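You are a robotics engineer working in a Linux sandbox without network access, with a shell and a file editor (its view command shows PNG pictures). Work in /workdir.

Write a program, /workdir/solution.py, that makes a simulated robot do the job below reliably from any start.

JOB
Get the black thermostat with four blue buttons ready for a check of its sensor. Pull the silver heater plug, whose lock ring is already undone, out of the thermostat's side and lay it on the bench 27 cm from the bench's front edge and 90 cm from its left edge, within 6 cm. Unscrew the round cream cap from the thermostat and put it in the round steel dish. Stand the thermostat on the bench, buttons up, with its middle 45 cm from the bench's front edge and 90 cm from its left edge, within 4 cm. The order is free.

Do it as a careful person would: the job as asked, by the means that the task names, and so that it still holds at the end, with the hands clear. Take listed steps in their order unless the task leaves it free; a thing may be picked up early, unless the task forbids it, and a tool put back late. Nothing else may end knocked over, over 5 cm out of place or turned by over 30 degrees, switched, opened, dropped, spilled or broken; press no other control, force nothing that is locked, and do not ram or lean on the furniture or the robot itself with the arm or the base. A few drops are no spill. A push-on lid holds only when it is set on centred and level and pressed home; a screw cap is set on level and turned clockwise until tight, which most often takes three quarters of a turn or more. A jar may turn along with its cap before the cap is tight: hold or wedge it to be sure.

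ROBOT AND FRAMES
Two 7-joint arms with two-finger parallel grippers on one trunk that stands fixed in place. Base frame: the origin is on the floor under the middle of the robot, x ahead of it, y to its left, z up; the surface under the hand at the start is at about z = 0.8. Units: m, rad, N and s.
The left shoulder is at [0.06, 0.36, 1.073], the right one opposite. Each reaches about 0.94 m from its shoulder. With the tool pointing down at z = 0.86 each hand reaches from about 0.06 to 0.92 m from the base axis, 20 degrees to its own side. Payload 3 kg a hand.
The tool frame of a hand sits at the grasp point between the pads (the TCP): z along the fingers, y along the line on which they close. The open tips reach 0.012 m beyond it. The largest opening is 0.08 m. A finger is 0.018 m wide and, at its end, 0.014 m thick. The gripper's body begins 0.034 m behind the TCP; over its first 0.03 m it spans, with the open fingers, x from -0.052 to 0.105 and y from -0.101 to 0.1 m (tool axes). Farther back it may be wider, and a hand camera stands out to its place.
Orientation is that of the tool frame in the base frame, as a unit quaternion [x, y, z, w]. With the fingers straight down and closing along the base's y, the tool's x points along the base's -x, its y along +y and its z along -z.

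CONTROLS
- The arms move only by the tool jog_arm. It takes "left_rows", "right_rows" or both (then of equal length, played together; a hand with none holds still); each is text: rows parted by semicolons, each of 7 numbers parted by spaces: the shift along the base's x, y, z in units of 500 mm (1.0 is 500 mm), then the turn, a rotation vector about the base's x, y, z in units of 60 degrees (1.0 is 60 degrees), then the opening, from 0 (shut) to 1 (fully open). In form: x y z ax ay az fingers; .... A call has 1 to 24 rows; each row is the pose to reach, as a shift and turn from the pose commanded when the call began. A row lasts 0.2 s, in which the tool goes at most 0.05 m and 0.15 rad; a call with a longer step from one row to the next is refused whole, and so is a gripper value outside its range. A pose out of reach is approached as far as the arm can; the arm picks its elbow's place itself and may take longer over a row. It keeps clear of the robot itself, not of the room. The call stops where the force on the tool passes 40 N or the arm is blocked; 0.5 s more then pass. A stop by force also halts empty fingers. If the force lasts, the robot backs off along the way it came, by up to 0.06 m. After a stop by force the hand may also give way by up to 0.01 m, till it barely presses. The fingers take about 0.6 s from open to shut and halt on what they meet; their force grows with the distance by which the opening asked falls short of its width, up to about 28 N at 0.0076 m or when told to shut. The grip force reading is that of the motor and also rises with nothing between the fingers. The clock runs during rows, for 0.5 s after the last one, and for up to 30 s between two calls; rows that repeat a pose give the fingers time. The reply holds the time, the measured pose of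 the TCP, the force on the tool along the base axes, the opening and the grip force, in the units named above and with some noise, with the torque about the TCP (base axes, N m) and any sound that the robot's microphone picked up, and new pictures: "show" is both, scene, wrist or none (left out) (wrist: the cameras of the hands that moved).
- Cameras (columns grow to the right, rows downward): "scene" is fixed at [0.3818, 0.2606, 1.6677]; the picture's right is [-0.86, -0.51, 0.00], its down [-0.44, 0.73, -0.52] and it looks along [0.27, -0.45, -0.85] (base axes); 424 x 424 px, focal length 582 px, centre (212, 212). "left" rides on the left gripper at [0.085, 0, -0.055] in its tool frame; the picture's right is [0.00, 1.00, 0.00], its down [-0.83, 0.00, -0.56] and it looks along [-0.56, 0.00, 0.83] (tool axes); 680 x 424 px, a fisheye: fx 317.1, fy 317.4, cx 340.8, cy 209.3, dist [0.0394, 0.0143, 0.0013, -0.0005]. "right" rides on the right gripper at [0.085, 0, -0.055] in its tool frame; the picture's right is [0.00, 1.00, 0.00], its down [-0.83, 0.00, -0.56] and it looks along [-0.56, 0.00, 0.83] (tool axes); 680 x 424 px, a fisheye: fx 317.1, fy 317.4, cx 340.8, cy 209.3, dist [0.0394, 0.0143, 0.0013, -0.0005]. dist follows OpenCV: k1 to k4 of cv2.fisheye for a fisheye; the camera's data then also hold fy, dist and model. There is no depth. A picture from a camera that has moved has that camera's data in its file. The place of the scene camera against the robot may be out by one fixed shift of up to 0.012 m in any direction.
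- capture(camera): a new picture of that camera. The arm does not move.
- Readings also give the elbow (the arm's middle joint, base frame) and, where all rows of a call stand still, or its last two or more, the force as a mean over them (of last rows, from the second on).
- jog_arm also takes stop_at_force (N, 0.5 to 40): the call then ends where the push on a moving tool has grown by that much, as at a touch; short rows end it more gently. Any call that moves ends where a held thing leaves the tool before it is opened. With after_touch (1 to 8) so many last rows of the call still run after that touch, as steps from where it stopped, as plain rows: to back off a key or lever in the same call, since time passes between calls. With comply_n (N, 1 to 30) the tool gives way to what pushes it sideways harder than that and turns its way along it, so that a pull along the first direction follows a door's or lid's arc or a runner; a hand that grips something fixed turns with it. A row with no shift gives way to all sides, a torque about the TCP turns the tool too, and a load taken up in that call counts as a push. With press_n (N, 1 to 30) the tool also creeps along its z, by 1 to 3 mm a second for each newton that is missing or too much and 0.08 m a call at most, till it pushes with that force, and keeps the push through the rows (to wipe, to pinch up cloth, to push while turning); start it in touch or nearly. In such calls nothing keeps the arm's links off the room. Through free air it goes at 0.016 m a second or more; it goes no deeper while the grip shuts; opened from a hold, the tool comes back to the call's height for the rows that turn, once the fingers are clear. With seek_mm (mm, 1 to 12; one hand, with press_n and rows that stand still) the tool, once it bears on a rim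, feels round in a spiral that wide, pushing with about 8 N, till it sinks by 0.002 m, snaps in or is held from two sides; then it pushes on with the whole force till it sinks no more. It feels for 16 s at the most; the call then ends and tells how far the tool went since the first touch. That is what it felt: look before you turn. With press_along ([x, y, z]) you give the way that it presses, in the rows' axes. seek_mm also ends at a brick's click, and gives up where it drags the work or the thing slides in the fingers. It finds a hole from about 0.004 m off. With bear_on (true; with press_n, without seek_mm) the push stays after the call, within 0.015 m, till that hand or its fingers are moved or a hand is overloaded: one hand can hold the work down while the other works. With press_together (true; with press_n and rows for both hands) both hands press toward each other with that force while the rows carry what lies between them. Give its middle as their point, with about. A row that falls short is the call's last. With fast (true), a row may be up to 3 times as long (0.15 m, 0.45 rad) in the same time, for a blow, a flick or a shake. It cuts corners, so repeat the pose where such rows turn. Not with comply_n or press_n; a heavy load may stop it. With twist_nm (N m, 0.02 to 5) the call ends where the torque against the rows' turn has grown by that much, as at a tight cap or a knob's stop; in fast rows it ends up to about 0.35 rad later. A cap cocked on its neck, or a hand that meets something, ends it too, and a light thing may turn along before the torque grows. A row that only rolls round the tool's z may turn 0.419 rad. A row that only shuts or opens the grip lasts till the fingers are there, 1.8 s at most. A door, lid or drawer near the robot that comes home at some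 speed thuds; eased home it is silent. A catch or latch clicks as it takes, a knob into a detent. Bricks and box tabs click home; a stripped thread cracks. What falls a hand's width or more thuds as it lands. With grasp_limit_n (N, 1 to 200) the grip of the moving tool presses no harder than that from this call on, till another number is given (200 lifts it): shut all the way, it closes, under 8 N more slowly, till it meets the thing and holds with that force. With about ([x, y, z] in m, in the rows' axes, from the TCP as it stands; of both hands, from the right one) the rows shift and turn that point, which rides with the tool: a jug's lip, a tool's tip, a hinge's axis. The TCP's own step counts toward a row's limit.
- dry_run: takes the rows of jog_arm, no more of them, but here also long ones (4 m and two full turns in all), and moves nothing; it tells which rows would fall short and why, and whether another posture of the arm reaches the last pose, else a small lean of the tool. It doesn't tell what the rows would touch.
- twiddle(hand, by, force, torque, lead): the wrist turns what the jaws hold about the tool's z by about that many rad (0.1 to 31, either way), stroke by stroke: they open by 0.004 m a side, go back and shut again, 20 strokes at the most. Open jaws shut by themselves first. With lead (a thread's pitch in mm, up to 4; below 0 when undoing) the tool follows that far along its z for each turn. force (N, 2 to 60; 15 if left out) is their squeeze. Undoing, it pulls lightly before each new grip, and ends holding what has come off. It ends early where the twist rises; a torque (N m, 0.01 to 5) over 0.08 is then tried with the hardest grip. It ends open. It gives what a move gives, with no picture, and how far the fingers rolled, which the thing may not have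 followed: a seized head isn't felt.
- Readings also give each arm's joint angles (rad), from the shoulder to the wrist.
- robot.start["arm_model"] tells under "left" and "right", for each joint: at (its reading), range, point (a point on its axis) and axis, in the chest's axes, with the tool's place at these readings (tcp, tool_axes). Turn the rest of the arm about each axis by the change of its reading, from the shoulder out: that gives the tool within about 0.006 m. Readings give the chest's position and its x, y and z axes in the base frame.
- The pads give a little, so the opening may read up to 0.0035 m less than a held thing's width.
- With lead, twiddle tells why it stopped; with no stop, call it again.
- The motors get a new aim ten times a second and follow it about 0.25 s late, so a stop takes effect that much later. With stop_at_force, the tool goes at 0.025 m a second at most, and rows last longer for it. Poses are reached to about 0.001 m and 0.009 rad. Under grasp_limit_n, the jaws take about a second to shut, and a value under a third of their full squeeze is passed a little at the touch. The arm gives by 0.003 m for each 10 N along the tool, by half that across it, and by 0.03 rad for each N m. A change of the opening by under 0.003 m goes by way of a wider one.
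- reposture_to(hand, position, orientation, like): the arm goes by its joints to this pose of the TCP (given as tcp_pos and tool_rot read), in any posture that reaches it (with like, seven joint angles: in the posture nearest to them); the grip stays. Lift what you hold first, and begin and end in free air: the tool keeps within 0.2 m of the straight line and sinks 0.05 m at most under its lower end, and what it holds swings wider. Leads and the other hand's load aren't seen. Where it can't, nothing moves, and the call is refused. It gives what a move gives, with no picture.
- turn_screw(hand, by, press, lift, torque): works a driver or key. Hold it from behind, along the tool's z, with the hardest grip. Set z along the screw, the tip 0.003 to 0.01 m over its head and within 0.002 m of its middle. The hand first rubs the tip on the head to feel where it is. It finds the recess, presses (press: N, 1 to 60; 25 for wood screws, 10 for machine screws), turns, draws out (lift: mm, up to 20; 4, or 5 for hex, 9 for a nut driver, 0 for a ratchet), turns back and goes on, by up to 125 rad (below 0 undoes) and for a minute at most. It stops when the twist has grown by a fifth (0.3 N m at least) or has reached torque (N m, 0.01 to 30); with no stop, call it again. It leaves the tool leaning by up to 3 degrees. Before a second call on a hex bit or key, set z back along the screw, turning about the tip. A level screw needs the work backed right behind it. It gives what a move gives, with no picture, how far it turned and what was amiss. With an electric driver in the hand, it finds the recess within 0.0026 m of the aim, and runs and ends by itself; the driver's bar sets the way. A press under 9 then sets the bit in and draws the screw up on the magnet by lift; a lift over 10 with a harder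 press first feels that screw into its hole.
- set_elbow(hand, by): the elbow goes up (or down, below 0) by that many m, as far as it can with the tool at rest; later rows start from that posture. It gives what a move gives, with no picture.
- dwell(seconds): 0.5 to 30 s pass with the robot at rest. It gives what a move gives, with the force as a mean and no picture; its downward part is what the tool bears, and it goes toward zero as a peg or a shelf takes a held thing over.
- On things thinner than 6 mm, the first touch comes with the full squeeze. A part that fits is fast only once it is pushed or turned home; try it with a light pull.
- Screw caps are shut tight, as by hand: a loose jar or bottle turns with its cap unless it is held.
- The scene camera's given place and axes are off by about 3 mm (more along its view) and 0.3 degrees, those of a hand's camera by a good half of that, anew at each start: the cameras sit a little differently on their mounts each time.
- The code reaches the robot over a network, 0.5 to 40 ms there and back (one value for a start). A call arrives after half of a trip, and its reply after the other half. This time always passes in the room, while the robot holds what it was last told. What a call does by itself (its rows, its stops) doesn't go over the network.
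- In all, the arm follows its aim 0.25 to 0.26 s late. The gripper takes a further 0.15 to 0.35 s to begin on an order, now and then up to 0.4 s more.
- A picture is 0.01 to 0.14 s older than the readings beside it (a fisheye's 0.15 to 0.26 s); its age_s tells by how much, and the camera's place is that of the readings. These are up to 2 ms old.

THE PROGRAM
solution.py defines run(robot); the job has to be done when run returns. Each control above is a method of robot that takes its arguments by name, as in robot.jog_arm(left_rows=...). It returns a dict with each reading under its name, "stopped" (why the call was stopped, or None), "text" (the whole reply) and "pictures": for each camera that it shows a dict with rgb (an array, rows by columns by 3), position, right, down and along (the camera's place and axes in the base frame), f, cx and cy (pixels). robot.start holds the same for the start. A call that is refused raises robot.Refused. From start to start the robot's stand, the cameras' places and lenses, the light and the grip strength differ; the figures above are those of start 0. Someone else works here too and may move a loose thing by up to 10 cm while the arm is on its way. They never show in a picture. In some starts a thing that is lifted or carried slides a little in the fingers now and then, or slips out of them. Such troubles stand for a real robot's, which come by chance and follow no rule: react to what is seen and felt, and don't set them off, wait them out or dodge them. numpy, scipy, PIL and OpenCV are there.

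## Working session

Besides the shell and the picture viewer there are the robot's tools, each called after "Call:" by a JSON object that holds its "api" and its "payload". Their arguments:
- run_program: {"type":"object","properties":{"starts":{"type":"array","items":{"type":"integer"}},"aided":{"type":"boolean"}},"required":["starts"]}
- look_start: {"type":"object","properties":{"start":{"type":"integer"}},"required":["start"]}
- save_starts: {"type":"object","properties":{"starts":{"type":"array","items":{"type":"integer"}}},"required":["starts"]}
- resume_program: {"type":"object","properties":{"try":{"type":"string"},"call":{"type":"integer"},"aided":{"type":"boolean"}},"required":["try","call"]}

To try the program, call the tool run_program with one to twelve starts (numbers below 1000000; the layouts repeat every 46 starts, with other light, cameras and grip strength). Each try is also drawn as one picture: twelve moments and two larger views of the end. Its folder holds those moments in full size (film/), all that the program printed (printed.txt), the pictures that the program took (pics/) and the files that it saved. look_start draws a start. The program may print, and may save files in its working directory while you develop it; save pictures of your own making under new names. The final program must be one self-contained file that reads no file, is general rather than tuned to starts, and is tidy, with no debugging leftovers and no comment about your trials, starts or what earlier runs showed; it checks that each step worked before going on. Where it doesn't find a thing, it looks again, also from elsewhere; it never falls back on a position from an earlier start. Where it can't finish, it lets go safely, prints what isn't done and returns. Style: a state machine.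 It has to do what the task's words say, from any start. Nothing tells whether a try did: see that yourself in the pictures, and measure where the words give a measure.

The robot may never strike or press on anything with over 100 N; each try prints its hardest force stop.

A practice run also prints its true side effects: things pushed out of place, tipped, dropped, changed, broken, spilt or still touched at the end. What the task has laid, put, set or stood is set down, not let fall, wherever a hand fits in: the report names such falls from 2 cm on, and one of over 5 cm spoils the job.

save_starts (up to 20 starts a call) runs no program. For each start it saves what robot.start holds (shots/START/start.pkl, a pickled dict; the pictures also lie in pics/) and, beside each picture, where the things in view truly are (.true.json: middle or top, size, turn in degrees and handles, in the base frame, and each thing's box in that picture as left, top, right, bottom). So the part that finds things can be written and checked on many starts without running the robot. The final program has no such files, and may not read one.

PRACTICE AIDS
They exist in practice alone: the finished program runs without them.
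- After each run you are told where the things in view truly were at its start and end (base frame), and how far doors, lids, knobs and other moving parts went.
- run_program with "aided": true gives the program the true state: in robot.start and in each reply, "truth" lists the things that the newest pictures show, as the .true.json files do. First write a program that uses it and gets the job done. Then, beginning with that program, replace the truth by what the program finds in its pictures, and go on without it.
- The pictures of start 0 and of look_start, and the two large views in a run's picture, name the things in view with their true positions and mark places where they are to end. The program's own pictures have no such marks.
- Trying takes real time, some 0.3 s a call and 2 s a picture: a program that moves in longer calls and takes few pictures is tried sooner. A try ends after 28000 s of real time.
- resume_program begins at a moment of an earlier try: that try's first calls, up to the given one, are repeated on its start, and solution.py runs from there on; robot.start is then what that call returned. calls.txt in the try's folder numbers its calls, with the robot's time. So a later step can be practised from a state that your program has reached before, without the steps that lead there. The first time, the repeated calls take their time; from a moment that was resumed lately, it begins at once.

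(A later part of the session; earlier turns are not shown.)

```bash
cd /workdir && ls && wc -l src/*.py && cat src/a_head.py src/e_hands.py
```

```text
__pycache__
crop.py
dev
ed.py
lg.sh
lst.py
mk.sh
mkx.sh
mont.py
pics
pk.py
runs
shots
solution.py
src
start0
v
  192 src/a_head.py
   64 src/b_case.py
   71 src/c_bench.py
   87 src/d_small.py
  151 src/e_hands.py
  497 src/f_job.py
 1062 total
"""Ready the thermostat for a check of its sensor.

The left hand holds the case. The right hand unscrews the cap and puts it in the dish, then
pulls the heater plug and lays it down. Last, the left hand stands the case at its place.

The case's own frame has its origin in the middle of its underside, x along the cap's axis,
y away from the plug's end and z up.
"""
from itertools import chain, pairwise
from typing import NamedTuple

import cv2
import numpy as np
from scipy.optimize import minimize
from scipy.spatial.transform import Rotation

# The job: distances from the bench's front and left edges.
PLUG_PLACE = (0.27, 0.90)
CASE_PLACE = (0.45, 0.90)

# Sizes of the things. Places on the case are in its own frame; heights are over the bench.
BENCH_Z = 0.8
CASE_HALF = np.array([0.0345, 0.047])
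PANEL = np.array([0.0007, -0.0011, 0.056])
DISPLAY_HALF = np.array([0.0075, 0.0155])
BUTTONS = np.array([[x, y, 0] for x in (-0.0075, 0.0075) for y in (-0.0255, 0.0255)])
BUTTON_RADIUS = 0.00375
CAP_MIDDLE = np.array([0.055, 0.001, 0.029])
CAP_HALF_HEIGHT = 0.0075
CAP_CIRCLES = ((-0.0075, 0.0235), (-0.0005, 0.0235), (0.0075, 0.011))
NECK_RADIUS = 0.0195
NECK_CIRCLES = ((-0.0205, NECK_RADIUS), (-0.002, NECK_RADIUS))
PLUG_HALF = np.array([0.0145, 0.0065])
DISH_RIM = (0.042, 0.074)
DISH_FLOOR = (0.014, 0.062)

X, Y, Z = np.eye(3)


# ---------------------------------------------------------------- geometry

class Pose(NamedTuple):
    p: np.ndarray
    R: np.ndarray

    def __matmul__(self, other):
        return Pose(self.point(other.p), self.R @ other.R)

    def point(self, local):
        return self.p + np.asarray(local) @ self.R.T

    def inverse(self):
        return Pose(-self.R.T @ self.p, self.R.T)

    def shifted(self, by):
        return Pose(self.p + by, self.R)

    def backed(self, by):
        """The same tool pose, drawn back along the fingers."""
        return self.shifted(-by * self.R[:, 2])

    @property
    def yaw(self):
        return np.degrees(np.arctan2(self.R[1, 0], self.R[0, 0]))


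def unit(v):
    return np.asarray(v, float) / np.linalg.norm(v)


def turn(axis, degrees):
    return Rotation.from_rotvec(unit(axis) * np.radians(degrees)).as_matrix()


def axes(z, x):
    """The rotation with this z axis and an x axis as near to x as may be."""
    z = unit(z)
    x = unit(x - z * np.dot(x, z))
    return np.column_stack([x, np.cross(z, x), z])


def on_bench(xy, yaw=0.0, height=0.0):
    return Pose(np.array([xy[0], xy[1], BENCH_Z + height]), turn(Z, yaw))


def gap(a, b):
    """Distance along the bench."""
    return np.linalg.norm(np.asarray(a)[..., :2] - np.asarray(b)[..., :2], axis=-1)


def off_case(case, points):
    """Distance along the bench from the standing case, its neck included."""
    local = case.inverse().point(points)[..., :2]
    body = np.linalg.norm(np.maximum(np.abs(local) - CASE_HALF, 0), axis=-1)
    neck = np.linalg.norm(np.maximum(np.abs(local - [0.045, 0]) - [0.011, 0.02], 0), axis=-1)
    return np.minimum(body, neck)


def pivot(a, b, axis, degrees):
    """The point about which a turn by this angle takes a to b."""
    return (a + b) / 2 + np.cross(axis, b - a) / (2 * np.tan(np.radians(degrees) / 2))


def wrapped(degrees, period=360.0):
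    return (degrees + period / 2) % period - period / 2


DOWN = axes(-Z, -X)


# ---------------------------------------------------------------- pictures

class Picture:
    """A camera's picture, white-balanced on the grey room, with its projection."""

    def __init__(self, data):
        self.data = data
        self.position = np.asarray(data["position"], float)
        self.R = np.column_stack([data["right"], data["down"], data["along"]])
        rgb = np.asarray(data["rgb"], np.float32)
        level = rgb.mean(axis=2)
        grey = rgb[(level > 0.6 * np.median(level)) & (rgb.max(axis=2) < 245)] + 1
        cast = np.median(grey / grey.mean(axis=1, keepdims=True), axis=0) if len(grey) else 1
        red, green, blue = np.moveaxis(rgb / cast, 2, 0).astype(np.float32)
        self.light = (red + green + blue) / 3
        self.blue = (blue - red) / (blue + red + 30)
        self.cream = (0.5 * (red + green) - blue) / (0.5 * (red + green) + blue + 30)

    def pixels(self, points):
        """Column and row of base-frame points; far off the picture for those out of view."""
        x, y, z = np.moveaxis((np.asarray(points) - self.position) @ self.R, -1, 0)
        if self.data.get("model") == "fisheye":
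            radius = np.maximum(np.hypot(x, y), 1e-9)
            angle = np.arctan2(radius, z)
            scale = angle * np.polyval([*self.data["dist"][::-1], 1], angle ** 2) / radius
            shown = angle < 1.12
        else:
            scale = 1 / np.maximum(z, 1e-9)
            shown = z > 0
        column = self.data["cx"] + self.data["f"] * x * scale
        row = self.data["cy"] + self.data.get("fy", self.data["f"]) * y * scale
        return np.where(shown, column, -1e3), np.where(shown, row, -1e3)

    def sample(self, layer, points):
        """The layer's values at these points; nan where the picture doesn't show them."""
        return values_at(layer, *self.pixels(points))


def values_at(layer, columns, rows):
    maps = (np.atleast_2d(np.clip(a, -1e3, 1e4)).astype(np.float32) for a in (columns, rows))
    values = cv2.remap(layer, *maps, cv2.INTER_LINEAR, borderValue=float("nan"))
    return values.reshape(np.shape(columns))


def grid(half_x, half_y, pitch):
    """Points of a level patch round the origin; rows run along x, columns along y."""
    xs, ys = (pitch * np.arange(-n, n + 1) for n in (round(half_x / pitch), round(half_y / pitch)))
    x, y = np.meshgrid(xs, ys, indexing="ij")
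    return np.stack([x, y, np.zeros_like(x)], axis=-1)


def peak(scores, allowed=True):
    """Index of the highest of the allowed scores."""
    return np.unravel_index(np.where(allowed, scores, -np.inf).argmax(), scores.shape)


def filtered(image, kernel):
    return cv2.filter2D(image.astype(np.float32), -1, kernel.astype(np.float32),
                        borderType=cv2.BORDER_CONSTANT)


def blurred(image, sigma):
    return cv2.GaussianBlur(image.astype(np.float32), (0, 0), sigma)


def morphed(image, operation, width):
    disc = cv2.getStructuringElement(cv2.MORPH_ELLIPSE, (width, width))
    return cv2.morphologyEx(image.astype(np.float32), operation, disc)


def correlation(a, b):
    a, b = a - a.mean(), b - b.mean()
    return float((a * b).sum() / (np.sqrt((a * a).sum() * (b * b).sum()) + 1e-9))


def best_near(score, start, steps):
    """Climb a score from start; steps are the first strides of its arguments."""
    start, steps = np.asarray(start, float), np.asarray(steps, float)
    simplex = np.vstack([np.zeros(len(start)), np.eye(len(start))])
    result = minimize(lambda v: -score(start + v * steps), simplex[0], method="Nelder-Mead",
                      options=dict(initial_simplex=simplex, xatol=0.02, fatol=1e-4))
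    return start + result.x * steps, -result.fun


# ---------------------------------------------------------------- moving the hands

SHOULDERS = {"left": np.array([0.06, 0.36]), "right": np.array([0.06, -0.36])}
PARKS = {"left": Pose(np.array([0.45, 0.58, 1.12]), turn(Y, 20) @ DOWN),
         "right": Pose(np.array([0.45, -0.35, 1.12]), turn(Y, 20) @ DOWN)}
CAMERA_AT = np.array([0.085, 0, -0.055])
CAMERA_LEAN = 34.2
FULL_OPENING = 0.08
FULL_GRIP = 200


class Trouble(Exception):
    """A step didn't go as planned."""


def between(start, end, stride, sweep):
    """Poses from start (left out) to end, at most stride metres and sweep radians apart."""
    shift = end.p - start.p
    spin = Rotation.from_matrix(end.R @ start.R.T).as_rotvec()
    count = int(np.ceil(max(np.linalg.norm(shift) / stride, np.linalg.norm(spin) / sweep, 1)))
    return [Pose(start.p + shift * k, Rotation.from_rotvec(spin * k).as_matrix() @ start.R)
            for k in np.arange(1, count + 1) / count]


def view_of(target, heading, lean, distance):
    """Tool pose whose camera looks at a point along a heading, leaning from straight down."""
    tool = turn(Z, heading) @ turn(Y, CAMERA_LEAN - lean) @ DOWN
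    along = turn(Z, heading) @ turn(Y, -lean) @ -Z
    return Pose(np.asarray(target) - along * distance - tool @ CAMERA_AT, tool)


class Hand:
    """One arm with its gripper. The aim is the pose last commanded, jaws the opening asked."""

    def __init__(self, robot, side, readings):
        self.robot, self.side, self.readings = robot, side, readings
        self.posture = self.read("joint angles")
        self.aim = self.pose
        self.jaws = 0.0 if self.read("grasp_force") > 5 else self.opening

    def read(self, name):
        return self.readings[f"{self.side}_{name}"]

    @property
    def pose(self):
        return Pose(np.array(self.read("tcp_pos")),
                    Rotation.from_quat(self.read("tool_rot")).as_matrix())

    @property
    def opening(self):
        return self.read("opening")

    @property
    def force(self):
        """The force on the tool, as a mean where the last call gave one."""
        return np.array(self.readings.get(f"{self.side}_mean force", self.read("force")))

    def holds(self, widths):
        return self.jaws == 0 and widths[0] < self.opening < widths[1]

    def bearing(self, place):
        """The heading from the shoulder to a place."""
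        x, y = np.asarray(place)[:2] - SHOULDERS[self.side]
        return np.degrees(np.arctan2(y, x))

    def rows(self, poses):
        steps = [[*(pose.p - self.aim.p) / 0.5,
                  *Rotation.from_matrix(pose.R @ self.aim.R.T).as_rotvec() / (np.pi / 3),
                  min(1.0, self.jaws / FULL_OPENING)] for pose in poses]
        return {f"{self.side}_rows": "; ".join(" ".join(f"{v:.5f}" for v in step) for step in steps)}

    def reaches(self, goal):
        rows = self.rows(between(self.aim, goal, 0.2, 0.4))
        return "fall short" not in self.robot.dry_run(**rows)["text"]

    def play(self, poses, **options):
        """Run one call of rows. False if it was stopped or fell short."""
        reply = self.robot.jog_arm(**self.rows(poses), **options)
        self.readings.pop(f"{self.side}_mean force", None)
        self.readings.update(reply)
        arrived = not reply["stopped"] and np.linalg.norm(poses[-1].p - self.pose.p) < 0.02
        self.aim = poses[-1] if arrived else self.pose
        return arrived

    def try_move(self, goal, jaws=None, stride=0.04, sweep=0.125, settle=0, **options):
        """Go straight to a pose and stand there for settle rows. False if it didn't get there."""
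        self.jaws = self.jaws if jaws is None else jaws
        poses = between(self.aim, goal, stride, sweep) + [goal] * settle
        return all(self.play(poses[k:k + 24], **options) for k in range(0, len(poses), 24))

    def move(self, goal, **options):
        if not self.try_move(goal, **options):
            why = (self.readings["stopped"] or "it fell short").split(";")[0]
            raise Trouble(f"the {self.side} hand didn't get there: {why}")

    def home_in(self, goal, within=0.001, **options):
        """Go to a pose and take out the miss that the joints' friction leaves."""
        for _ in range(4):
            self.move(goal, settle=1, **options)
            if np.linalg.norm(self.pose.p - goal.p) < within:
                return
            self.aim = Pose(self.pose.p, goal.R)

    def look_from(self, goal, **options):
        self.move(goal, settle=3, **options)
        return Picture(self.robot.capture(camera=self.side)["pictures"][self.side])

    def views(self, place, distances=(0.21, 0.38)):
        """Pictures of a place on the bench, from one side after another, as far as they are wanted."""
        for distance in distances:
            for swing, lean in ((0, 25), (50, 30), (-50, 30), (0, 48)):
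                pose = view_of(on_bench(place).p, self.bearing(place) + swing, lean, distance)
                if self.reaches(pose):
                    yield self.look_from(pose, jaws=FULL_OPENING)

    def rise(self, height):
        """Go straight up to a height over the bench, if lower."""
        if self.aim.p[2] < BENCH_Z + height:
            self.move(on_bench(self.aim.p, 0, height)._replace(R=self.aim.R))

    def lower(self, height, force):
        """Go straight down until something is felt, or to a height over the bench."""
        self.try_move(on_bench(self.aim.p, 0, height)._replace(R=self.aim.R), stop_at_force=force)

    def bear_down(self, force):
        """Press what is held onto the bench, and keep pressing till this hand moves again."""
        self.play([self.aim] * 8, press_n=force, press_along=[0, 0, -1], bear_on=True)
        self.aim = self.pose

    def shut(self, force=FULL_GRIP):
        self.jaws = 0.0
        self.play([self.aim], grasp_limit_n=force)

    def let_go(self, room=0.014):
        self.jaws = min(FULL_OPENING, self.opening + room)
        self.play([self.aim])

    def park(self):
        """Draw the open hand back, up and out of the way."""
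        if self.aim.p[2] < BENCH_Z + 0.15:
            self.try_move(self.aim.backed(0.11))
        goal = PARKS[self.side]
        if self.aim.p[2] < BENCH_Z + 0.19:
            self.try_move(on_bench(self.aim.p, 0, 0.19)._replace(R=self.aim.R))
        if not self.try_move(goal, jaws=FULL_OPENING):
            self.readings.update(self.robot.reposture_to(
                hand=self.side, position=list(goal.p), like=list(self.posture),
                orientation=list(Rotation.from_matrix(goal.R).as_quat())))
            self.aim = self.pose
```

```bash
cd /workdir && cat src/f_job.py
```

```text
# ---------------------------------------------------------------- the job

MOST_STEPS = 120
CASE_WIDTHS = (0.064, 0.075)
CAP_WIDTHS = (0.0415, 0.051)
PLUG_WIDTHS = (0.009, 0.021)
CAP_JAWS = 0.06
PLUG_JAWS = 0.032

SURVEY = [Pose(np.array(p), turn(Y, 20) @ DOWN)
          for p in ([0.45, 0.40, 1.12], [0.50, 0.72, 1.10], [0.44, 0.86, 1.15],
                    [0.38, 0.65, 1.20], [0.40, 0.25, 1.20])]
IN_FRONT = (0.62, 0.08)

# The left hand takes the case by its free end, leaning away from the cap and the buttons.
# It carries it just over the bench, so that it pushes a lead aside rather than lands on it.
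CASE_GRIP = Pose(np.array([0, 0.040, 0.044]), turn(X, -28) @ axes(-Z, Y))
HOVER = 0.001

# For unscrewing, the case is tipped up on its edge where both arms reach it well.
WORK_PLACE = (0.643, 0.018)
WORK_YAW = -68
WORK_TILT = 38
HOLD_DOWN = 12
STROKE = (-5, 60)
FEWEST_STROKES, MOST_STROKES = 9, 40

# The cap goes into the dish edge first and swings flat there, which frees it from the pads.
CAP_LEAN = 30
CAP_OFFSET = 0.037

# The plug is pulled with the case between the two places, where the leads lie slack.
PULL_PLACE = (0.36, 0.85)
PLUG_GRIP = Pose(np.array([-0.006, -0.067, 0.034]), turn(X, 15) @ axes(-Z, -Y))
PLUG_PULL = 0.028
FINAL_YAW = 20

LOWEST_GRIP = 0.0145


def tipped(case, tilt):
    """The case tipped up on the bottom edge that lies opposite the cap."""
    edge = Pose(-CASE_HALF[0] * X, np.eye(3))
    return case @ Pose(edge.p, turn(Y, -tilt)) @ edge.inverse()


def leaning(heading, lean):
    """The tool pointing down, its camera toward a heading and its wrist leaning away from it."""
    return turn(Z, heading) @ turn(Y, -lean) @ axes(-Z, X)


def first_found(results):
    return next((result for result in results if result is not None), None)


class Job:
    """Each state is a method that returns the next one, or None at the end.

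    The cap is "on", "held", "loose" or "done"; the plug is "in", "held", "loose" or "done".
    """

    def __init__(self, robot):
        self.robot = robot
        readings = dict(robot.start)
        self.left, self.right = (Hand(robot, side, readings) for side in ("left", "right"))
        self.bench = self.dish = self.case = self.cap = self.plug = None
        self.cap_is, self.plug_is, self.case_stands = "on", "in", False
        self.carrier = self.right
        self.case_width = None
        self.strokes = 0
        self.cap_lean = CAP_LEAN

    def run(self):
        state = self.decide
        for _ in range(MOST_STEPS):
            try:
                state = state()
            except (Trouble, self.robot.Refused) as trouble:
                print(f"{state.__name__}: {trouble}")
                state = self.recover
            if state is None:
                return
        self.give_up()

    def decide(self):
        if self.bench is None or self.dish is None:
            return self.survey
        if self.cap_is == "held":
            return self.put_cap
        if self.cap_is == "loose":
            return self.check_cap
        if self.plug_is == "held":
            return self.lay_plug
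        if self.cap_is == "on" or self.plug_is == "in" or not self.case_stands:
            return self.grip_case
        if self.plug_is == "loose":
            return self.check_plug
        return self.check_case

    def recover(self):
        """Take stock; set the case down and park each hand that isn't carrying anything."""
        if self.cap_is == "held" and not self.carrier.holds(CAP_WIDTHS):
            self.cap_is, self.cap = "loose", self.carrier.pose.p
        if self.plug_is == "held" and not self.right.holds(PLUG_WIDTHS):
            self.plug_is, self.plug = "loose", self.right.pose.p
        for hand in (self.right, self.left):
            if not self.carries(hand):
                self.clear(hand)
        return self.decide

    def give_up(self):
        for hand in (self.right, self.left):
            try:
                if self.carries(hand):
                    hand.lower(LOWEST_GRIP, 4)
                self.clear(hand)
            except (Trouble, self.robot.Refused) as trouble:
                print(f"give_up: {trouble}")
        parts = {"the cap into the dish": self.cap_is == "done",
                 "the plug to its place": self.plug_is == "done",
                 "the thermostat to its place": self.case_stands}
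        print("Not done:", "; ".join(part for part in parts if not parts[part]) or "the last check")

    def carries(self, hand):
        return (self.cap_is == "held" and hand is self.carrier
                or self.plug_is == "held" and hand is self.right)

    def clear(self, hand):
        if hand is self.left and hand.holds(CASE_WIDTHS):
            self.set_case_down()
        if hand.jaws == 0:
            hand.let_go()
        hand.park()

    def place(self, distances):
        """The point at these distances from the bench's front and left edges."""
        return self.bench.point([distances[0], -distances[1], 0])

    def scene(self):
        return Picture(self.robot.capture(camera="scene")["pictures"]["scene"])

    def survey(self):
        self.right.park()
        pictures = []
        for pose in SURVEY:
            pictures.append(self.left.look_from(pose, jaws=FULL_OPENING))
            if self.dish is None:
                self.dish = find_dish(pictures[-1], IN_FRONT, 0.38)
            if self.bench is None and len(pictures) >= 3:
                self.bench = find_bench(pictures)
            if self.bench is not None and self.dish is not None:
                return self.decide
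        raise Trouble("the bench's edges or the dish can't be made out")

    # ------------------------------------------------------------ the thermostat

    def spot_case(self):
        """Find the case roughly: with the fixed camera, or else with the left hand's."""
        last = self.case

        def find(picture):
            unmoved = last and find_case(picture, last.p, 0.03, last.yaw)
            return unmoved or find_case(picture, IN_FRONT, 0.4)

        views = self.left.views(last.p if last else IN_FRONT, (0.32, 0.22, 0.42))
        case = first_found(map(find, chain([self.scene()], views)))
        if case is None:
            raise Trouble("the thermostat isn't to be seen standing buttons up")
        self.case = case

    def measure_case(self):
        """Two looks a quarter turn apart, between which the camera's own offset cancels."""
        case = self.case
        pairs = [[view_of(case.point(PANEL), case.yaw + heading, lean, 0.2) for heading in (0, -90)]
                 for lean in (27, 48)]
        poses = pairs[0] if all(map(self.left.reaches, pairs[0])) else pairs[1]
        a, b = (find_case(self.left.look_from(pose, jaws=FULL_OPENING), case.p, 0.05, case.yaw)
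                for pose in poses)
        if a is None or b is None or gap(a.p, b.p) > 0.012 or gap(a.p, case.p) > 0.025:
            raise Trouble("the thermostat isn't where it was first seen")
        self.case = on_bench(pivot(a.p, b.p, Z, -90), b.yaw)

    def grip_case(self):
        left, self.case_stands = self.left, False
        self.spot_case()
        self.measure_case()
        grip = self.case @ CASE_GRIP
        picture = left.look_from(grip.shifted(0.075 * Z + 0.01 * self.case.R[:, 1]))
        seen = find_case(picture, self.case.p, 0.03, self.case.yaw)
        if seen is None or gap(seen.p, self.case.p) > 0.011 or abs(wrapped(seen.yaw - self.case.yaw)) > 4:
            raise Trouble("the thermostat isn't where it was measured")
        left.home_in(grip.backed(0.03), within=0.002)
        left.home_in(grip, stop_at_force=6)
        left.shut()
        self.case_width = left.opening
        if not left.holds(CASE_WIDTHS):
            raise Trouble("the thermostat isn't between the fingers")
        if self.cap_is == "on":
            return self.present_cap
        if self.plug_is != "in":
            return self.stand_case
        handy = (gap(self.case.p, self.place(PULL_PLACE)) < 0.03
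                 and abs(wrapped(self.case.yaw - self.bench.yaw)) < 15)
        return self.pull_plug if handy else self.bring_case

    def held_case(self):
        """Where the case in the left hand would stand on the bench, and how far it is tipped."""
        held = self.left.aim @ CASE_GRIP.inverse()
        tilt = np.degrees(np.arcsin(held.R[2, 0]))
        level = tipped(held, -tilt)
        return on_bench(level.p, level.yaw), tilt

    def carry_case(self, *stops):
        """Bring the held case through places and tilts, its lowest edge just over the bench."""
        stages = [self.held_case()]
        for case, tilt in stops:
            start, start_tilt = stages[-1]
            stages += [(way, start_tilt) for way in between(start, case, 0.015, 0.1)]
            parts = np.linspace(start_tilt, tilt, int(abs(tilt - start_tilt) / 6) + 2)
            stages += [(case, part) for part in parts[1:]]
        poses = [tipped(case.shifted(HOVER * Z), tilt) @ CASE_GRIP for case, tilt in stages]
        self.left.home_in(poses[0])
        arrived = all(self.left.play(poses[k:k + 24]) for k in range(1, len(poses), 24))
        self.case = self.held_case()[0]
        if not arrived or not self.left.holds(CASE_WIDTHS):
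            raise Trouble("the thermostat didn't come along")

    def level_case(self):
        """Draw a tipped case back from whatever has got under it, and set it level and square."""
        case, tilt = self.held_case()
        if tilt > 3:
            back = case.shifted(-0.05 * case.R[:, 0])
            self.carry_case((back, 0), (on_bench(back.p, self.bench.yaw), 0))

    def check_hold(self):
        if abs(self.left.opening - self.case_width) > 0.0008:
            raise Trouble("the thermostat has turned in the fingers")

    def set_case_down(self):
        self.level_case()
        self.left.lower(CASE_GRIP.p[2] - 0.002, 5)
        self.left.let_go()

    def bring_case(self):
        self.level_case()
        self.carry_case((on_bench(self.place(PULL_PLACE), self.bench.yaw), 0))
        self.clear(self.left)
        return self.decide

    def stand_case(self):
        self.carry_case((on_bench(self.place(CASE_PLACE), self.bench.yaw + FINAL_YAW), 0))
        self.clear(self.left)
        self.case_stands = True
        return self.decide

    def check_case(self):
        self.spot_case()
        if gap(self.case.p, self.place(CASE_PLACE)) > 0.025:
            self.case_stands, self.plug_is = False, "loose"
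            raise Trouble("the thermostat isn't at its place")
        self.left.park()
        print("Done: the cap is in the dish; the plug and the thermostat are at their places.")

    # ------------------------------------------------------------ the cap

    def present_cap(self):
        y = np.clip(self.dish[1] - 0.18, WORK_PLACE[1] - 0.07, WORK_PLACE[1])
        self.carry_case((on_bench((WORK_PLACE[0], y), WORK_YAW), WORK_TILT))
        self.left.bear_down(HOLD_DOWN)
        self.check_hold()
        return self.unscrew

    def unscrew(self):
        right, case = self.right, self.left.aim @ CASE_GRIP.inverse()
        axis, middle = case.R[:, 0], case.point(CAP_MIDDLE)

        def on_axis(out, roll):
            return Pose(middle + axis * out, case.R @ turn(X, roll) @ axes(-X, -Y))

        right.move(on_axis(0.145, STROKE[1]), jaws=CAP_JAWS)
        a, b = (find_cap_on_neck(right.look_from(on_axis(0.065, roll), sweep=0.3), case)
                for roll in STROKE[::-1])
        if a is None and b is None and self.strokes >= FEWEST_STROKES - 1:
            self.cap_is, self.cap = "loose", middle
        seen = None if a is None or b is None else pivot(a, b, axis, STROKE[0] - STROKE[1])
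        if seen is None or np.linalg.norm(seen - middle) > 0.01:
            raise Trouble("the cap isn't where the left hand should be holding it")
        middle = seen
        right.move(on_axis(0.02, STROKE[0]))
        right.home_in(on_axis(0, STROKE[0]), stop_at_force=6)
        while True:
            right.shut()
            self.check_hold()
            if not right.holds(CAP_WIDTHS):
                raise Trouble("the cap isn't between the fingers")
            right.move(on_axis(0, STROKE[1]), sweep=0.3 if self.strokes else 0.125, settle=3, twist_nm=1.6)
            self.strokes += 1
            sideways = right.force - axis * (right.force @ axis)
            if self.strokes >= FEWEST_STROKES and self.rock_off(on_axis(0, STROKE[1])):
                break
            if self.strokes >= MOST_STROKES:
                return self.give_up
            if np.linalg.norm(sideways) > 1.5:
                middle = middle + 0.0003 * sideways
            right.let_go()
            right.home_in(on_axis(0, STROKE[0]), within=0.0015, sweep=0.3)
        self.cap_is, self.carrier = "held", right
        right.move(on_axis(0.05, STROKE[1]), stride=0.02)
        for aside in ([-0.02, -0.15, 0.11], [-0.09, -0.14, 0.04]):
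            right.move(Pose(self.case.p + aside, leaning(220, 0)))
        if not right.holds(CAP_WIDTHS):
            raise Trouble("the cap has left the fingers")
        return self.bring_case

    def rock_off(self, seat):
        """Past its thread the cap still clings to the neck: rock it under a light pull."""
        right = self.right
        for pull in (0.008, 0.012, 0.016):
            drawn = seat.backed(pull)
            right.play([Pose(drawn.p, drawn.R @ turn(X, 6 * side))
                        for side in (0, 1, 1, 0, -1, -1, 0, 1, 1, 0, -1, -1, 0, 0, 0, 0)])
            if not right.holds(CAP_WIDTHS):
                raise Trouble("the fingers have come off the cap")
            if right.force @ seat.R[:, 2] < 2:
                return True
        right.move(seat, settle=1)
        return False

    def look_into_dish(self, hand):
        """Find the dish anew; gives a picture from straight above it."""
        hand.rise(0.07)
        for height, reach in ((0.075, 0.13), (0.075, 0.13), (0.2, 0.25), (0.075, 0.13), (0.3, 0.4)):
            poses = [Pose(self.dish + turn(Z, heading) @ [-0.056, 0, height], leaning(heading, CAP_LEAN))
                     for heading in (135, 100, 170, 70)]
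            pose = next(filter(hand.reaches, poses), None)
            if pose is None:
                return None
            picture = hand.look_from(pose)
            seen = find_dish(picture, self.dish, reach)
            if seen is not None:
                moved, self.dish = gap(seen, self.dish), seen
                if moved < 0.02 and height < 0.1:
                    return picture
        raise Trouble("the dish isn't where it was")

    def put_cap(self):
        hand = self.carrier
        picture = self.look_into_dish(hand)
        headings = free_headings(picture, self.dish, CAP_OFFSET) if picture else []
        spots = (Pose(self.dish + turn(Z, heading) @ [CAP_OFFSET - 0.004, 0, 0.07],
                      leaning(heading, self.cap_lean)) for heading in headings)
        spot = next(filter(hand.reaches, spots), None)
        if spot is None:
            return self.pass_cap
        seen = find_dish(hand.look_from(spot), self.dish, 0.13)
        if seen is None or gap(seen, self.dish) > 0.01:
            raise Trouble("the dish isn't where it was measured")
        if not hand.holds(CAP_WIDTHS):
            raise Trouble("the cap has left the fingers")
        hand.shut(10)
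        hand.home_in(spot.shifted(seen - self.dish - 0.025 * Z), within=0.0015)
        self.dish = seen
        hand.lower(DISH_FLOOR[0] + LOWEST_GRIP, 5)
        self.cap_is, self.cap = "loose", self.dish
        hand.let_go(0.007)
        hand.rise(0.08)
        return self.check_cap

    def pass_cap(self):
        """Lay the cap on the bench for the other hand, which reaches the dish."""
        hand = self.carrier
        hand.move(Pose(self.place((PLUG_PLACE[0] - 0.1, PLUG_PLACE[1])) + 0.06 * Z,
                       leaning(135, self.cap_lean)))
        hand.shut(10)
        hand.lower(LOWEST_GRIP, 5)
        self.cap_is, self.cap = "loose", hand.pose.p
        self.clear(hand)
        self.carrier = self.left if hand is self.right else self.right
        return self.check_cap

    def check_cap(self):
        """See where the cap has got to."""
        hand = self.carrier
        hand.shut(10)
        if hand.holds(CAP_WIDTHS):
            self.cap_is, self.cap_lean = "held", CAP_LEAN - self.cap_lean
            raise Trouble("the cap clings to a finger")
        for picture in hand.views(self.cap):
            dish = find_dish(picture, self.dish, 0.13)
            if dish is not None and find_loose_cap(picture, dish, 0.05, DISH_FLOOR[0]) is not None:
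                self.cap_is = "done"
                hand.park()
                return self.decide
            cap = find_loose_cap(picture, self.cap, 0.35)
            if cap is not None and gap(cap, self.dish if dish is None else dish) > DISH_RIM[1]:
                self.cap = cap
                return self.fetch_cap
        self.cap_is = "on"
        raise Trouble("the cap isn't to be seen in the dish or on the bench")

    def fetch_cap(self):
        self.pick_up(self.carrier, self.cap, range(0, 360, 15), CAP_JAWS + 0.006, CAP_WIDTHS,
                     lambda picture: find_loose_cap(picture, self.cap, 0.03))
        self.cap_is, self.cap_lean = "held", CAP_LEAN
        return self.put_cap

    def room_for(self, grip, jaws):
        """How far the fingers and the gripper's body stay from the case and the dish."""
        fingers = [[x, side * (jaws / 2 + y), 0.012]
                   for x in (-0.009, 0.009) for y in (0, 0.016) for side in (-1, 1)]
        body = [[x, y, -0.034] for x in (-0.02, 0.02) for y in np.linspace(-0.1, 0.1, 11)]
        points = grip.point(fingers + body + [[-0.052, -0.02, -0.034], [-0.052, 0.02, -0.034]])
        heights = points[:, 2] - BENCH_Z
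        return min(np.maximum(off_case(self.case, points), heights - PANEL[2]).min(),
                   np.maximum(gap(points, self.dish) - DISH_RIM[1], heights - DISH_RIM[0]).min(), 0.02)

    def pick_up(self, hand, place, headings, jaws, widths, find):
        """Take a small thing from the bench; find tells where it is in a last picture."""
        grips = [Pose(on_bench(place, 0, LOWEST_GRIP).p, leaning(heading, 0)) for heading in headings]
        grips.sort(key=lambda grip: (-round(self.room_for(grip, jaws), 3),
                                     abs(wrapped(grip.yaw - hand.bearing(place) - 180))))
        grip = next(filter(hand.reaches, grips), None)
        if grip is None or self.room_for(grip, jaws) < 0.002:
            raise Trouble(f"the {hand.side} hand can't get at it")
        hand.move(grip.backed(0.11), jaws=jaws)
        seen = find(hand.look_from(grip.backed(0.07)))
        if seen is None:
            raise Trouble("it isn't where it was first seen")
        hand.home_in(Pose(on_bench(seen, 0, 0.035).p, grip.R), within=0.0015)
        hand.lower(LOWEST_GRIP, 5)
        hand.shut(14)
        if not hand.holds(widths):
            raise Trouble("it isn't between the fingers")
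        hand.rise(0.03)

    # ------------------------------------------------------------ the plug

    def pull_plug(self):
        right, case = self.right, self.case
        grip = case @ PLUG_GRIP
        right.move(grip.backed(0.15), jaws=PLUG_JAWS)
        right.home_in(grip.backed(0.03), within=0.002)
        right.home_in(grip, stop_at_force=6)
        right.shut()
        self.plug_is, self.plug = "loose", grip.p
        if not right.holds(PLUG_WIDTHS):
            raise Trouble("the plug isn't between the fingers")
        right.move(grip.shifted(case.R @ [0, -PLUG_PULL, 0]), stride=0.004, settle=3)
        if not right.holds(PLUG_WIDTHS):
            raise Trouble("the plug has left the fingers")
        if np.linalg.norm(right.force) > 6:
            self.plug_is = "in"
            right.move(grip, stride=0.01)
            raise Trouble("the plug doesn't come")
        self.plug_is = "held"
        right.move(Pose(grip.p + case.R @ [-0.07, -0.035, -0.005], grip.R), stride=0.025)
        right.move(Pose(right.aim.p, turn(Z, -50) @ grip.R))
        return self.lay_plug

    def lay_plug(self):
        right = self.right
        right.move(Pose(self.place(PLUG_PLACE) + 0.028 * Z, right.aim.R), stride=0.025)
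        if not right.holds(PLUG_WIDTHS):
            raise Trouble("the plug has left the fingers")
        right.lower(LOWEST_GRIP - 0.002, 4)
        self.plug_is, self.plug = "loose", right.pose.p
        right.let_go(0.018)
        right.park()
        return self.stand_case if self.left.holds(CASE_WIDTHS) else self.decide

    def check_plug(self):
        """See where the plug has got to: first where it was let go, then farther off."""
        plug = first_found(find_plug(pictures, self.plug, reach, self.case)
                           for pictures in pairwise(self.right.views(self.plug))
                           for reach in (0.05, 0.14))
        if plug is None:
            self.plug_is = "in"
            raise Trouble("the plug isn't to be seen on the bench")
        if gap(plug.p, self.place(PLUG_PLACE)) < 0.04:
            self.plug_is = "done"
            self.right.park()
            return self.decide

        def find(picture):
            seen = find_plug([picture], plug.p, 0.02, self.case)
            return seen and seen.p

        self.plug = plug.p
        self.pick_up(self.right, plug.p, (plug.yaw, plug.yaw + 180), PLUG_JAWS + 0.008, PLUG_WIDTHS, find)
        self.plug_is = "held"
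        return self.lay_plug


def run(robot):
    Job(robot).run()
```

```bash
cd /workdir && cat src/b_case.py src/c_bench.py src/d_small.py; cat dev/harness.py; cat mk.sh lg.sh mkx.sh
```

```text
# ---------------------------------------------------------------- finding the thermostat

def panel_pattern(points):
    """1 on the blue display and the four blue buttons, 0 on the dark panel round them."""
    display = (np.abs(points[..., :2]) < DISPLAY_HALF).all(axis=-1)
    buttons = gap(np.abs(points), np.abs(BUTTONS[0])) < BUTTON_RADIUS
    return (display | buttons).astype(np.float32)


def find_case(picture, around, reach, facing=None):
    """Pose of the thermostat, standing buttons up within reach of a place, or None.

    The panel looks alike both ways round: the cream neck decides, or, where that is not
    plain to see, the yaw that the case is known to be facing.
    """
    blue = np.clip((picture.blue - 0.1) / 0.3, 0, 1)
    pitch = 0.0015
    area = on_bench(around, 0, PANEL[2]).point(grid(reach + 0.04, reach + 0.04, pitch))
    view = np.nan_to_num(picture.sample(blue, area))
    lit = (blurred(view, 1) > 0.1).astype(int)
    patch = grid(0.039, 0.039, pitch)
    rim = len(patch) // 2
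    best = (0.0, None, None)
    for yaw in range(-90, 90, 10):
        pattern = blurred(panel_pattern(patch @ turn(Z, yaw)), 1)
        match = cv2.matchTemplate(view, pattern, cv2.TM_CCOEFF_NORMED)
        steps = np.rint(BUTTONS @ turn(Z, yaw).T / pitch).astype(int)[:, :2]
        buttons_lit = sum(np.roll(lit, -step, axis=(0, 1)) for step in steps)[rim:-rim, rim:-rim]
        match[buttons_lit < 3] = 0
        i, j = peak(match)
        if match[i, j] > best[0]:
            best = (match[i, j], area[i + rim, j + rim], yaw)
    if best[0] < 0.65:
        return None

    patch = grid(0.018, 0.036, 0.0005)
    pattern = blurred(panel_pattern(patch), 3)

    def fit(v):
        seen = picture.sample(blue, on_bench(v, v[2], PANEL[2]).point(patch))
        return correlation(np.nan_to_num(seen), pattern)

    (x, y, yaw), score = best_near(fit, [*best[1][:2], best[2]], [0.001, 0.001, 3])
    panel = on_bench((x, y), yaw, PANEL[2])
    if score < 0.65 or (picture.sample(blurred(blue, 1), panel.point(BUTTONS)) > 0.1).sum() < 3:
        return None
    both_ways = [panel @ Pose(np.zeros(3), turn(Z, flip)) @ Pose(-PANEL, np.eye(3))
                 for flip in (0, 180)]
    colours = [neck_colour(picture, case) for case in both_ways]
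    if abs(colours[0] - colours[1]) > 0.028:
        return both_ways[int(np.argmax(colours))]
    if facing is None:
        return None
    return min(both_ways, key=lambda case: abs(wrapped(case.yaw - facing)))


def neck_colour(picture, case):
    """How cream the picture is where the upper side of the neck would be."""
    along, angle = np.meshgrid(np.linspace(0.039, 0.054, 12), np.radians(np.linspace(-60, 60, 13)))
    tube = np.stack([along, CAP_MIDDLE[1] + NECK_RADIUS * np.sin(angle),
                     CAP_MIDDLE[2] + NECK_RADIUS * np.cos(angle)], axis=-1)
    return float(np.percentile(np.nan_to_num(picture.sample(picture.cream, case.point(tube))), 80))


# ---------------------------------------------------------------- finding the bench and the dish

def edge_across(pictures, frame, offsets, span):
    """The straight edge in the bench's plane that at least two pictures agree on.

    It runs along the frame's y over span, at one of the offsets along its x. Lines on the floor
    or the walls shift from one picture to the next. Gives the offset and the edge's strength.
    """
    x, y = np.meshgrid(offsets, np.linspace(*span, 60), indexing="ij")
    points = frame.point(np.stack([x, y, np.zeros_like(x)], axis=-1))
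    strengths = []
    for picture in pictures:
        level = np.log(picture.sample(picture.light, points) + 10)
        step = np.nan_to_num(level[4:] - level[:-4])
        strengths.append(np.abs(np.median(step, axis=1)))
    agreed = np.sort(strengths, axis=0)[-2]
    agreed = np.convolve(agreed, [0.25, 0.5, 0.25], "same")
    return offsets[agreed.argmax() + 2], agreed.max()


def find_bench(pictures):
    """The bench's front left corner, with x along its left edge, or None."""
    offsets = np.arange(0.15, 0.65, 0.002)
    fronts = {yaw: edge_across(pictures, on_bench((0, 0), yaw), offsets, (0.1, 0.65))
              for yaw in np.arange(-12, 12.1, 0.5)}
    yaw = max(fronts, key=lambda key: fronts[key][1])
    front, front_strength = fronts[yaw]
    left, left_strength = edge_across(pictures, on_bench((0, 0), yaw + 90),
                                      np.arange(0.6, 1.2, 0.002), (-front - 0.25, -front - 0.02))
    if min(front_strength, left_strength) < 0.04:
        return None
    return on_bench(on_bench((0, 0), yaw).point([front, left, 0]), yaw)


def ring_scores(picture, area, radius):
    """For each point of a level area, how well the picture's edges follow a circle round it."""
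    pitch = np.linalg.norm(area[0, 1] - area[0, 0])
    level = np.log(picture.sample(picture.light, area) + 10)
    rows, columns = np.gradient(blurred(level, 0.7) - blurred(level, 1.5))
    slope = np.nan_to_num(rows + 1j * columns)
    edges = slope ** 2 / (np.abs(slope) ** 2 + 0.01 ** 2)
    patch = grid(radius + 3 * pitch, radius + 3 * pitch, pitch)
    spoke = patch[..., 0] + 1j * patch[..., 1]
    ring = np.exp(-0.5 * ((np.abs(spoke) - radius) / pitch) ** 2)
    kernel = ring * np.exp(2j * np.angle(spoke)) / ring.sum()
    return filtered(edges.real, kernel.real) + filtered(edges.imag, kernel.imag)


def find_dish(picture, around, reach):
    """The middle of the round steel dish, on the bench, or None."""
    area = on_bench(around).point(grid(reach + 0.085, reach + 0.085, 0.0015))
    scores = np.mean([ring_scores(picture, area + height * Z, radius)
                      for height, radius in (DISH_RIM, DISH_FLOOR)], axis=0)
    best = peak(scores, gap(area, around) < reach)
    return area[best] if scores[best] > 0.27 else None


def free_headings(picture, dish, offset):
    """Headings from the dish's middle, first those where a cap at this offset meets least."""
    area = on_bench(dish, 0, DISH_FLOOR[0] + 0.006).point(grid(0.05, 0.05, 0.0007))
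    level = np.log(picture.sample(picture.light, area) + 10)
    detail = np.nan_to_num(np.abs(blurred(level, 1) - blurred(level, 3)))
    clutter = np.clip(detail - 0.03, 0, 0.1) * (gap(area, dish) < 0.04)

    def under_cap(heading):
        spot = dish + turn(Z, heading) @ X * offset
        return (clutter * np.clip(1 - gap(area, spot) / 0.04, 0, 1)).sum()

    return sorted(range(0, 360, 5), key=under_cap)


# ---------------------------------------------------------------- finding the cap and the plug

def outline_score(picture, cream, cap, circles):
    """How much creamier the picture is inside the outline of a cap than just outside it.

    The cap's axis is the x of its pose; circles are pairs of a place on that axis and a radius.
    """
    angles = np.radians(np.arange(0, 360, 7.5))
    rounds = [np.column_stack([0 * angles + along, radius * np.cos(angles), radius * np.sin(angles)])
              for along, radius in circles]
    points = np.column_stack(picture.pixels(cap.point(np.vstack(rounds))))
    outline = points[np.argmax(points @ [np.cos(angles), np.sin(angles)], axis=0)]
    middle = outline.mean(axis=0)
    scales = np.array([0.2, 0.5, 0.75, 0.87, 0.95, 1.05, 1.13, 1.25])[:, None, None]
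    seen = np.nan_to_num(values_at(cream, *np.moveaxis(middle + scales * (outline - middle), 2, 0)))
    return float(seen[:5].mean() - seen[5:].mean())


def cream_layer(picture):
    """1 where the picture is cream, 0 where it is grey or a strong yellow or brown."""
    return np.interp(blurred(picture.cream, 0.8), [0.025, 0.055, 0.2, 0.26], [0, 1, 1, 0]).astype(np.float32)


def find_cap_on_neck(picture, case):
    """The middle of the cap, if it sits on the neck at about the place expected, or None."""
    cream = cream_layer(picture)

    def cap(shift):
        return case @ Pose(CAP_MIDDLE + [0, *shift], np.eye(3))

    def best_fit(circles):
        def fit(shift):
            return outline_score(picture, cream, cap(shift), circles)
        start = max(grid(0.024, 0.024, 0.006).reshape(-1, 3)[:, :2], key=fit)
        return best_near(fit, start, [0.002, 0.002])

    shift, score = best_fit((NECK_CIRCLES[0], *CAP_CIRCLES))
    return cap(shift).p if score > max(0.7, best_fit(NECK_CIRCLES)[1]) else None


def find_loose_cap(picture, around, reach, height=0.0):
    """The middle of the cap, lying flat on a surface at this height, or None."""
    cream = cream_layer(picture)
    area = on_bench(around, 0, height + CAP_HALF_HEIGHT).point(grid(reach + 0.035, reach + 0.035, 0.002))
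    distance = gap(grid(0.034, 0.034, 0.002), (0, 0))
    disc, ring = distance < 0.022, (distance > 0.027) & (distance < 0.035)
    scores = filtered(np.nan_to_num(picture.sample(cream, area)), disc / disc.sum() - ring / ring.sum())
    start = area[peak(scores, gap(area, around) < reach)]

    def fit(xy):
        return outline_score(picture, cream, Pose(np.append(xy, start[2]), axes(X, Z)), CAP_CIRCLES)

    xy, score = best_near(fit, start[:2], [0.002, 0.002])
    return np.append(xy, start[2]) if score > 0.7 else None


def plug_layers(picture, area):
    """For a level area in steps of 1 mm: narrow shiny things, and thin black ones."""
    level = np.log(picture.sample(picture.light, area) + 10)
    level = blurred(np.nan_to_num(level - np.nanmedian(level)), 0.5)
    flat_and_bright = (level > 0.3) & (morphed(level, cv2.MORPH_GRADIENT, 3) < 0.06)
    glare = morphed(morphed(flat_and_bright, cv2.MORPH_OPEN, 3), cv2.MORPH_DILATE, 5)
    level = np.where(glare > 0, np.minimum(level, 0), level)
    shine = np.clip(morphed(level, cv2.MORPH_TOPHAT, 15) / 0.3, 0, 1) * np.clip(level / 0.3 + 2, 0, 1)
    black = np.clip(morphed(level, cv2.MORPH_BLACKHAT, 9) / 0.7, 0, 1)
    return shine, black


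def find_plug(pictures, around, reach, case):
    """Pose of a plug that lies on the bench, x along it, or None: a shiny body on a black lead."""
    area = on_bench(around, 0, PLUG_HALF[1]).point(grid(reach + 0.025, reach + 0.025, 0.001))
    shine, black = np.mean([plug_layers(picture, area) for picture in pictures], axis=0)
    allowed = (gap(area, around) < reach) & (off_case(case, area) > 0.005)
    best = (0.0, None)
    for yaw in range(0, 360, 10):
        local = (grid(0.025, 0.025, 0.001) @ turn(Z, yaw))[..., :2]
        outside = (np.abs(local) - PLUG_HALF).max(axis=-1)
        body, border, lead = (part / part.sum() for part in (
            outside < 0, (outside > 0.001) & (outside < 0.008),
            gap(local, (-PLUG_HALF[0] - 0.004, 0)) < 0.0025))
        scores = filtered(shine, body - border) * (1 + filtered(black, lead - body))
        at = peak(scores, allowed)
        if scores[at] > best[0]:
            best = (scores[at], Pose(area[at], turn(Z, yaw)))
    return best[1] if best[0] > 0.4 else None


# ---- development harness
import pickle, sys, traceback
np.set_printoptions(precision=4, suppress=True, linewidth=200)
_log = open('log.txt', 'w')
def log(*a): _print(*a, file=_log, flush=True)
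_print = print
def print(*a, **k):
    _print(*a, **k)
    if 'file' not in k: _print('PRINT', *a, file=_log, flush=True)
class Spy:
    def __init__(s, robot):
        s.r = robot; s.start = robot.start; s.Refused = robot.Refused; s.n = 0; s.truth = {}; s.seen = {}; s.t = 0; s.last = dict(robot.start); s.pic = ''
        s.watch(robot.start)
    def watch(s, r):
        s.t = r.get('time', s.t); s.last.update(r)
        for t in r.get('truth') or []:
            s.truth[t['name']] = t
            n = t['name']
            if n in ('thermostat', 'steel parts dish', 'sensor cap', 'heater plug') and (n not in s.seen or np.linalg.norm(np.array(t['centre']) - s.seen[n]) > 0.004):
                s.seen[n] = np.array(t['centre']); log('      TRUE', s.t, n, t['centre'], t['yaw'], t['tilt'])
    def __getattr__(s, name):
        f = getattr(s.r, name)
        def call(**kw):
            r = f(**kw); s.n += 1; s.watch(r)
            st = [x.name for x in traceback.extract_stack() if x.name in Job.__dict__ and x.name != 'run'] or ['x']
            if r.get('stopped'): log('   STOP', s.n, s.t, '/'.join(st), r['stopped'][:110])
            for line in r.get('text', '').split('\n'):
                if 'sound' in line or 'heard' in line: log('   SOUND', s.n, s.t, line[:150])
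            if name == 'dry_run' and 'fall short' in r['text']: log('   SHORT', s.n, '/'.join(st))
            if name == 'jog_arm':
                h = 'left' if 'left_rows' in kw else 'right'
                log(f"  .{s.n} {s.t} {'/'.join(st)} {h[0]} p={r[h+'_tcp_pos']} F={r.get(h+'_mean force', r[h+'_force'])} o={r['left_opening']},{r['right_opening']}")
            if name == 'capture':
                c = kw['camera']; p = dict(r['pictures'][c]); l = s.last; s.pic = f"p{s.n:03d}_{st[0]}_{c}"
                pickle.dump(dict(p, truth=list(s.truth.values()), fresh=[t['name'] for t in r.get('truth') or []],
                                 hands={h: (l.get(h + '_tcp_pos'), l.get(h + '_tool_rot'), l.get(h + '_opening')) for h in ('left', 'right')}),
                            open(s.pic + '.pkl', 'wb'))
            return r
        return call
_THING = dict(find_case='thermostat', find_dish='steel parts dish', find_cap_on_neck='sensor cap', find_loose_cap='sensor cap', find_plug='heater plug')
def _wrap(name):
    f = globals()[name]
    def g(*a, **k):
        r = f(*a, **k); t = SPY[0].truth.get(_THING.get(name))
        p = r.p if isinstance(r, Pose) else r
        err = np.round(1000 * (p - t['centre']))[:3 if 'neck' in name else 2] if t and r is not None else ''
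        log('  ', name, SPY[0].pic, p, round(float(r.yaw), 1) if isinstance(r, Pose) else '', 'err', err)
        return r
    globals()[name] = g
for _n in [n for n in globals() if n.startswith('find_')]: _wrap(_n)
_run = run
SPY = []
MOST_STEPS = 36
def run(robot):
    SPY[:] = [Spy(robot)]
    try:
        _run(SPY[0])
        t = SPY[0].truth
        log('END', *[(n[-6:], t[n]['centre'], t[n]['tilt']) for n in ('thermostat', 'heater plug', 'sensor cap') if n in t])
    except Exception:
        log(traceback.format_exc()); print(traceback.format_exc()[-400:])
#!/bin/bash
cd /workdir; cat src/[a-z]_*.py > solution.py
[ "$1" = dev ] && cat dev/harness.py >> solution.py
python -m py_compile solution.py
#!/bin/bash
# lg.sh RUNPREFIX [all]: short log
for d in /workdir/runs/$1*; do echo "== $d"
if [ "$2" = all ]; then grep -v "^  \." $d/log.txt | cut -c1-150
else grep -v "^  \.\|TRUE\|changed by as much\|heard: pop" $d/log.txt | grep -Ev "err \[ ?-?[0-5]\.( +-?[0-5]\.)+\]|find_bench.* \[" | cut -c1-170; fi; done
#!/bin/bash
cd /workdir; cat src/[a-z]_*.py > solution.py; cat "$1" >> solution.py; cat dev/harness.py >> solution.py
python -m py_compile solution.py
```

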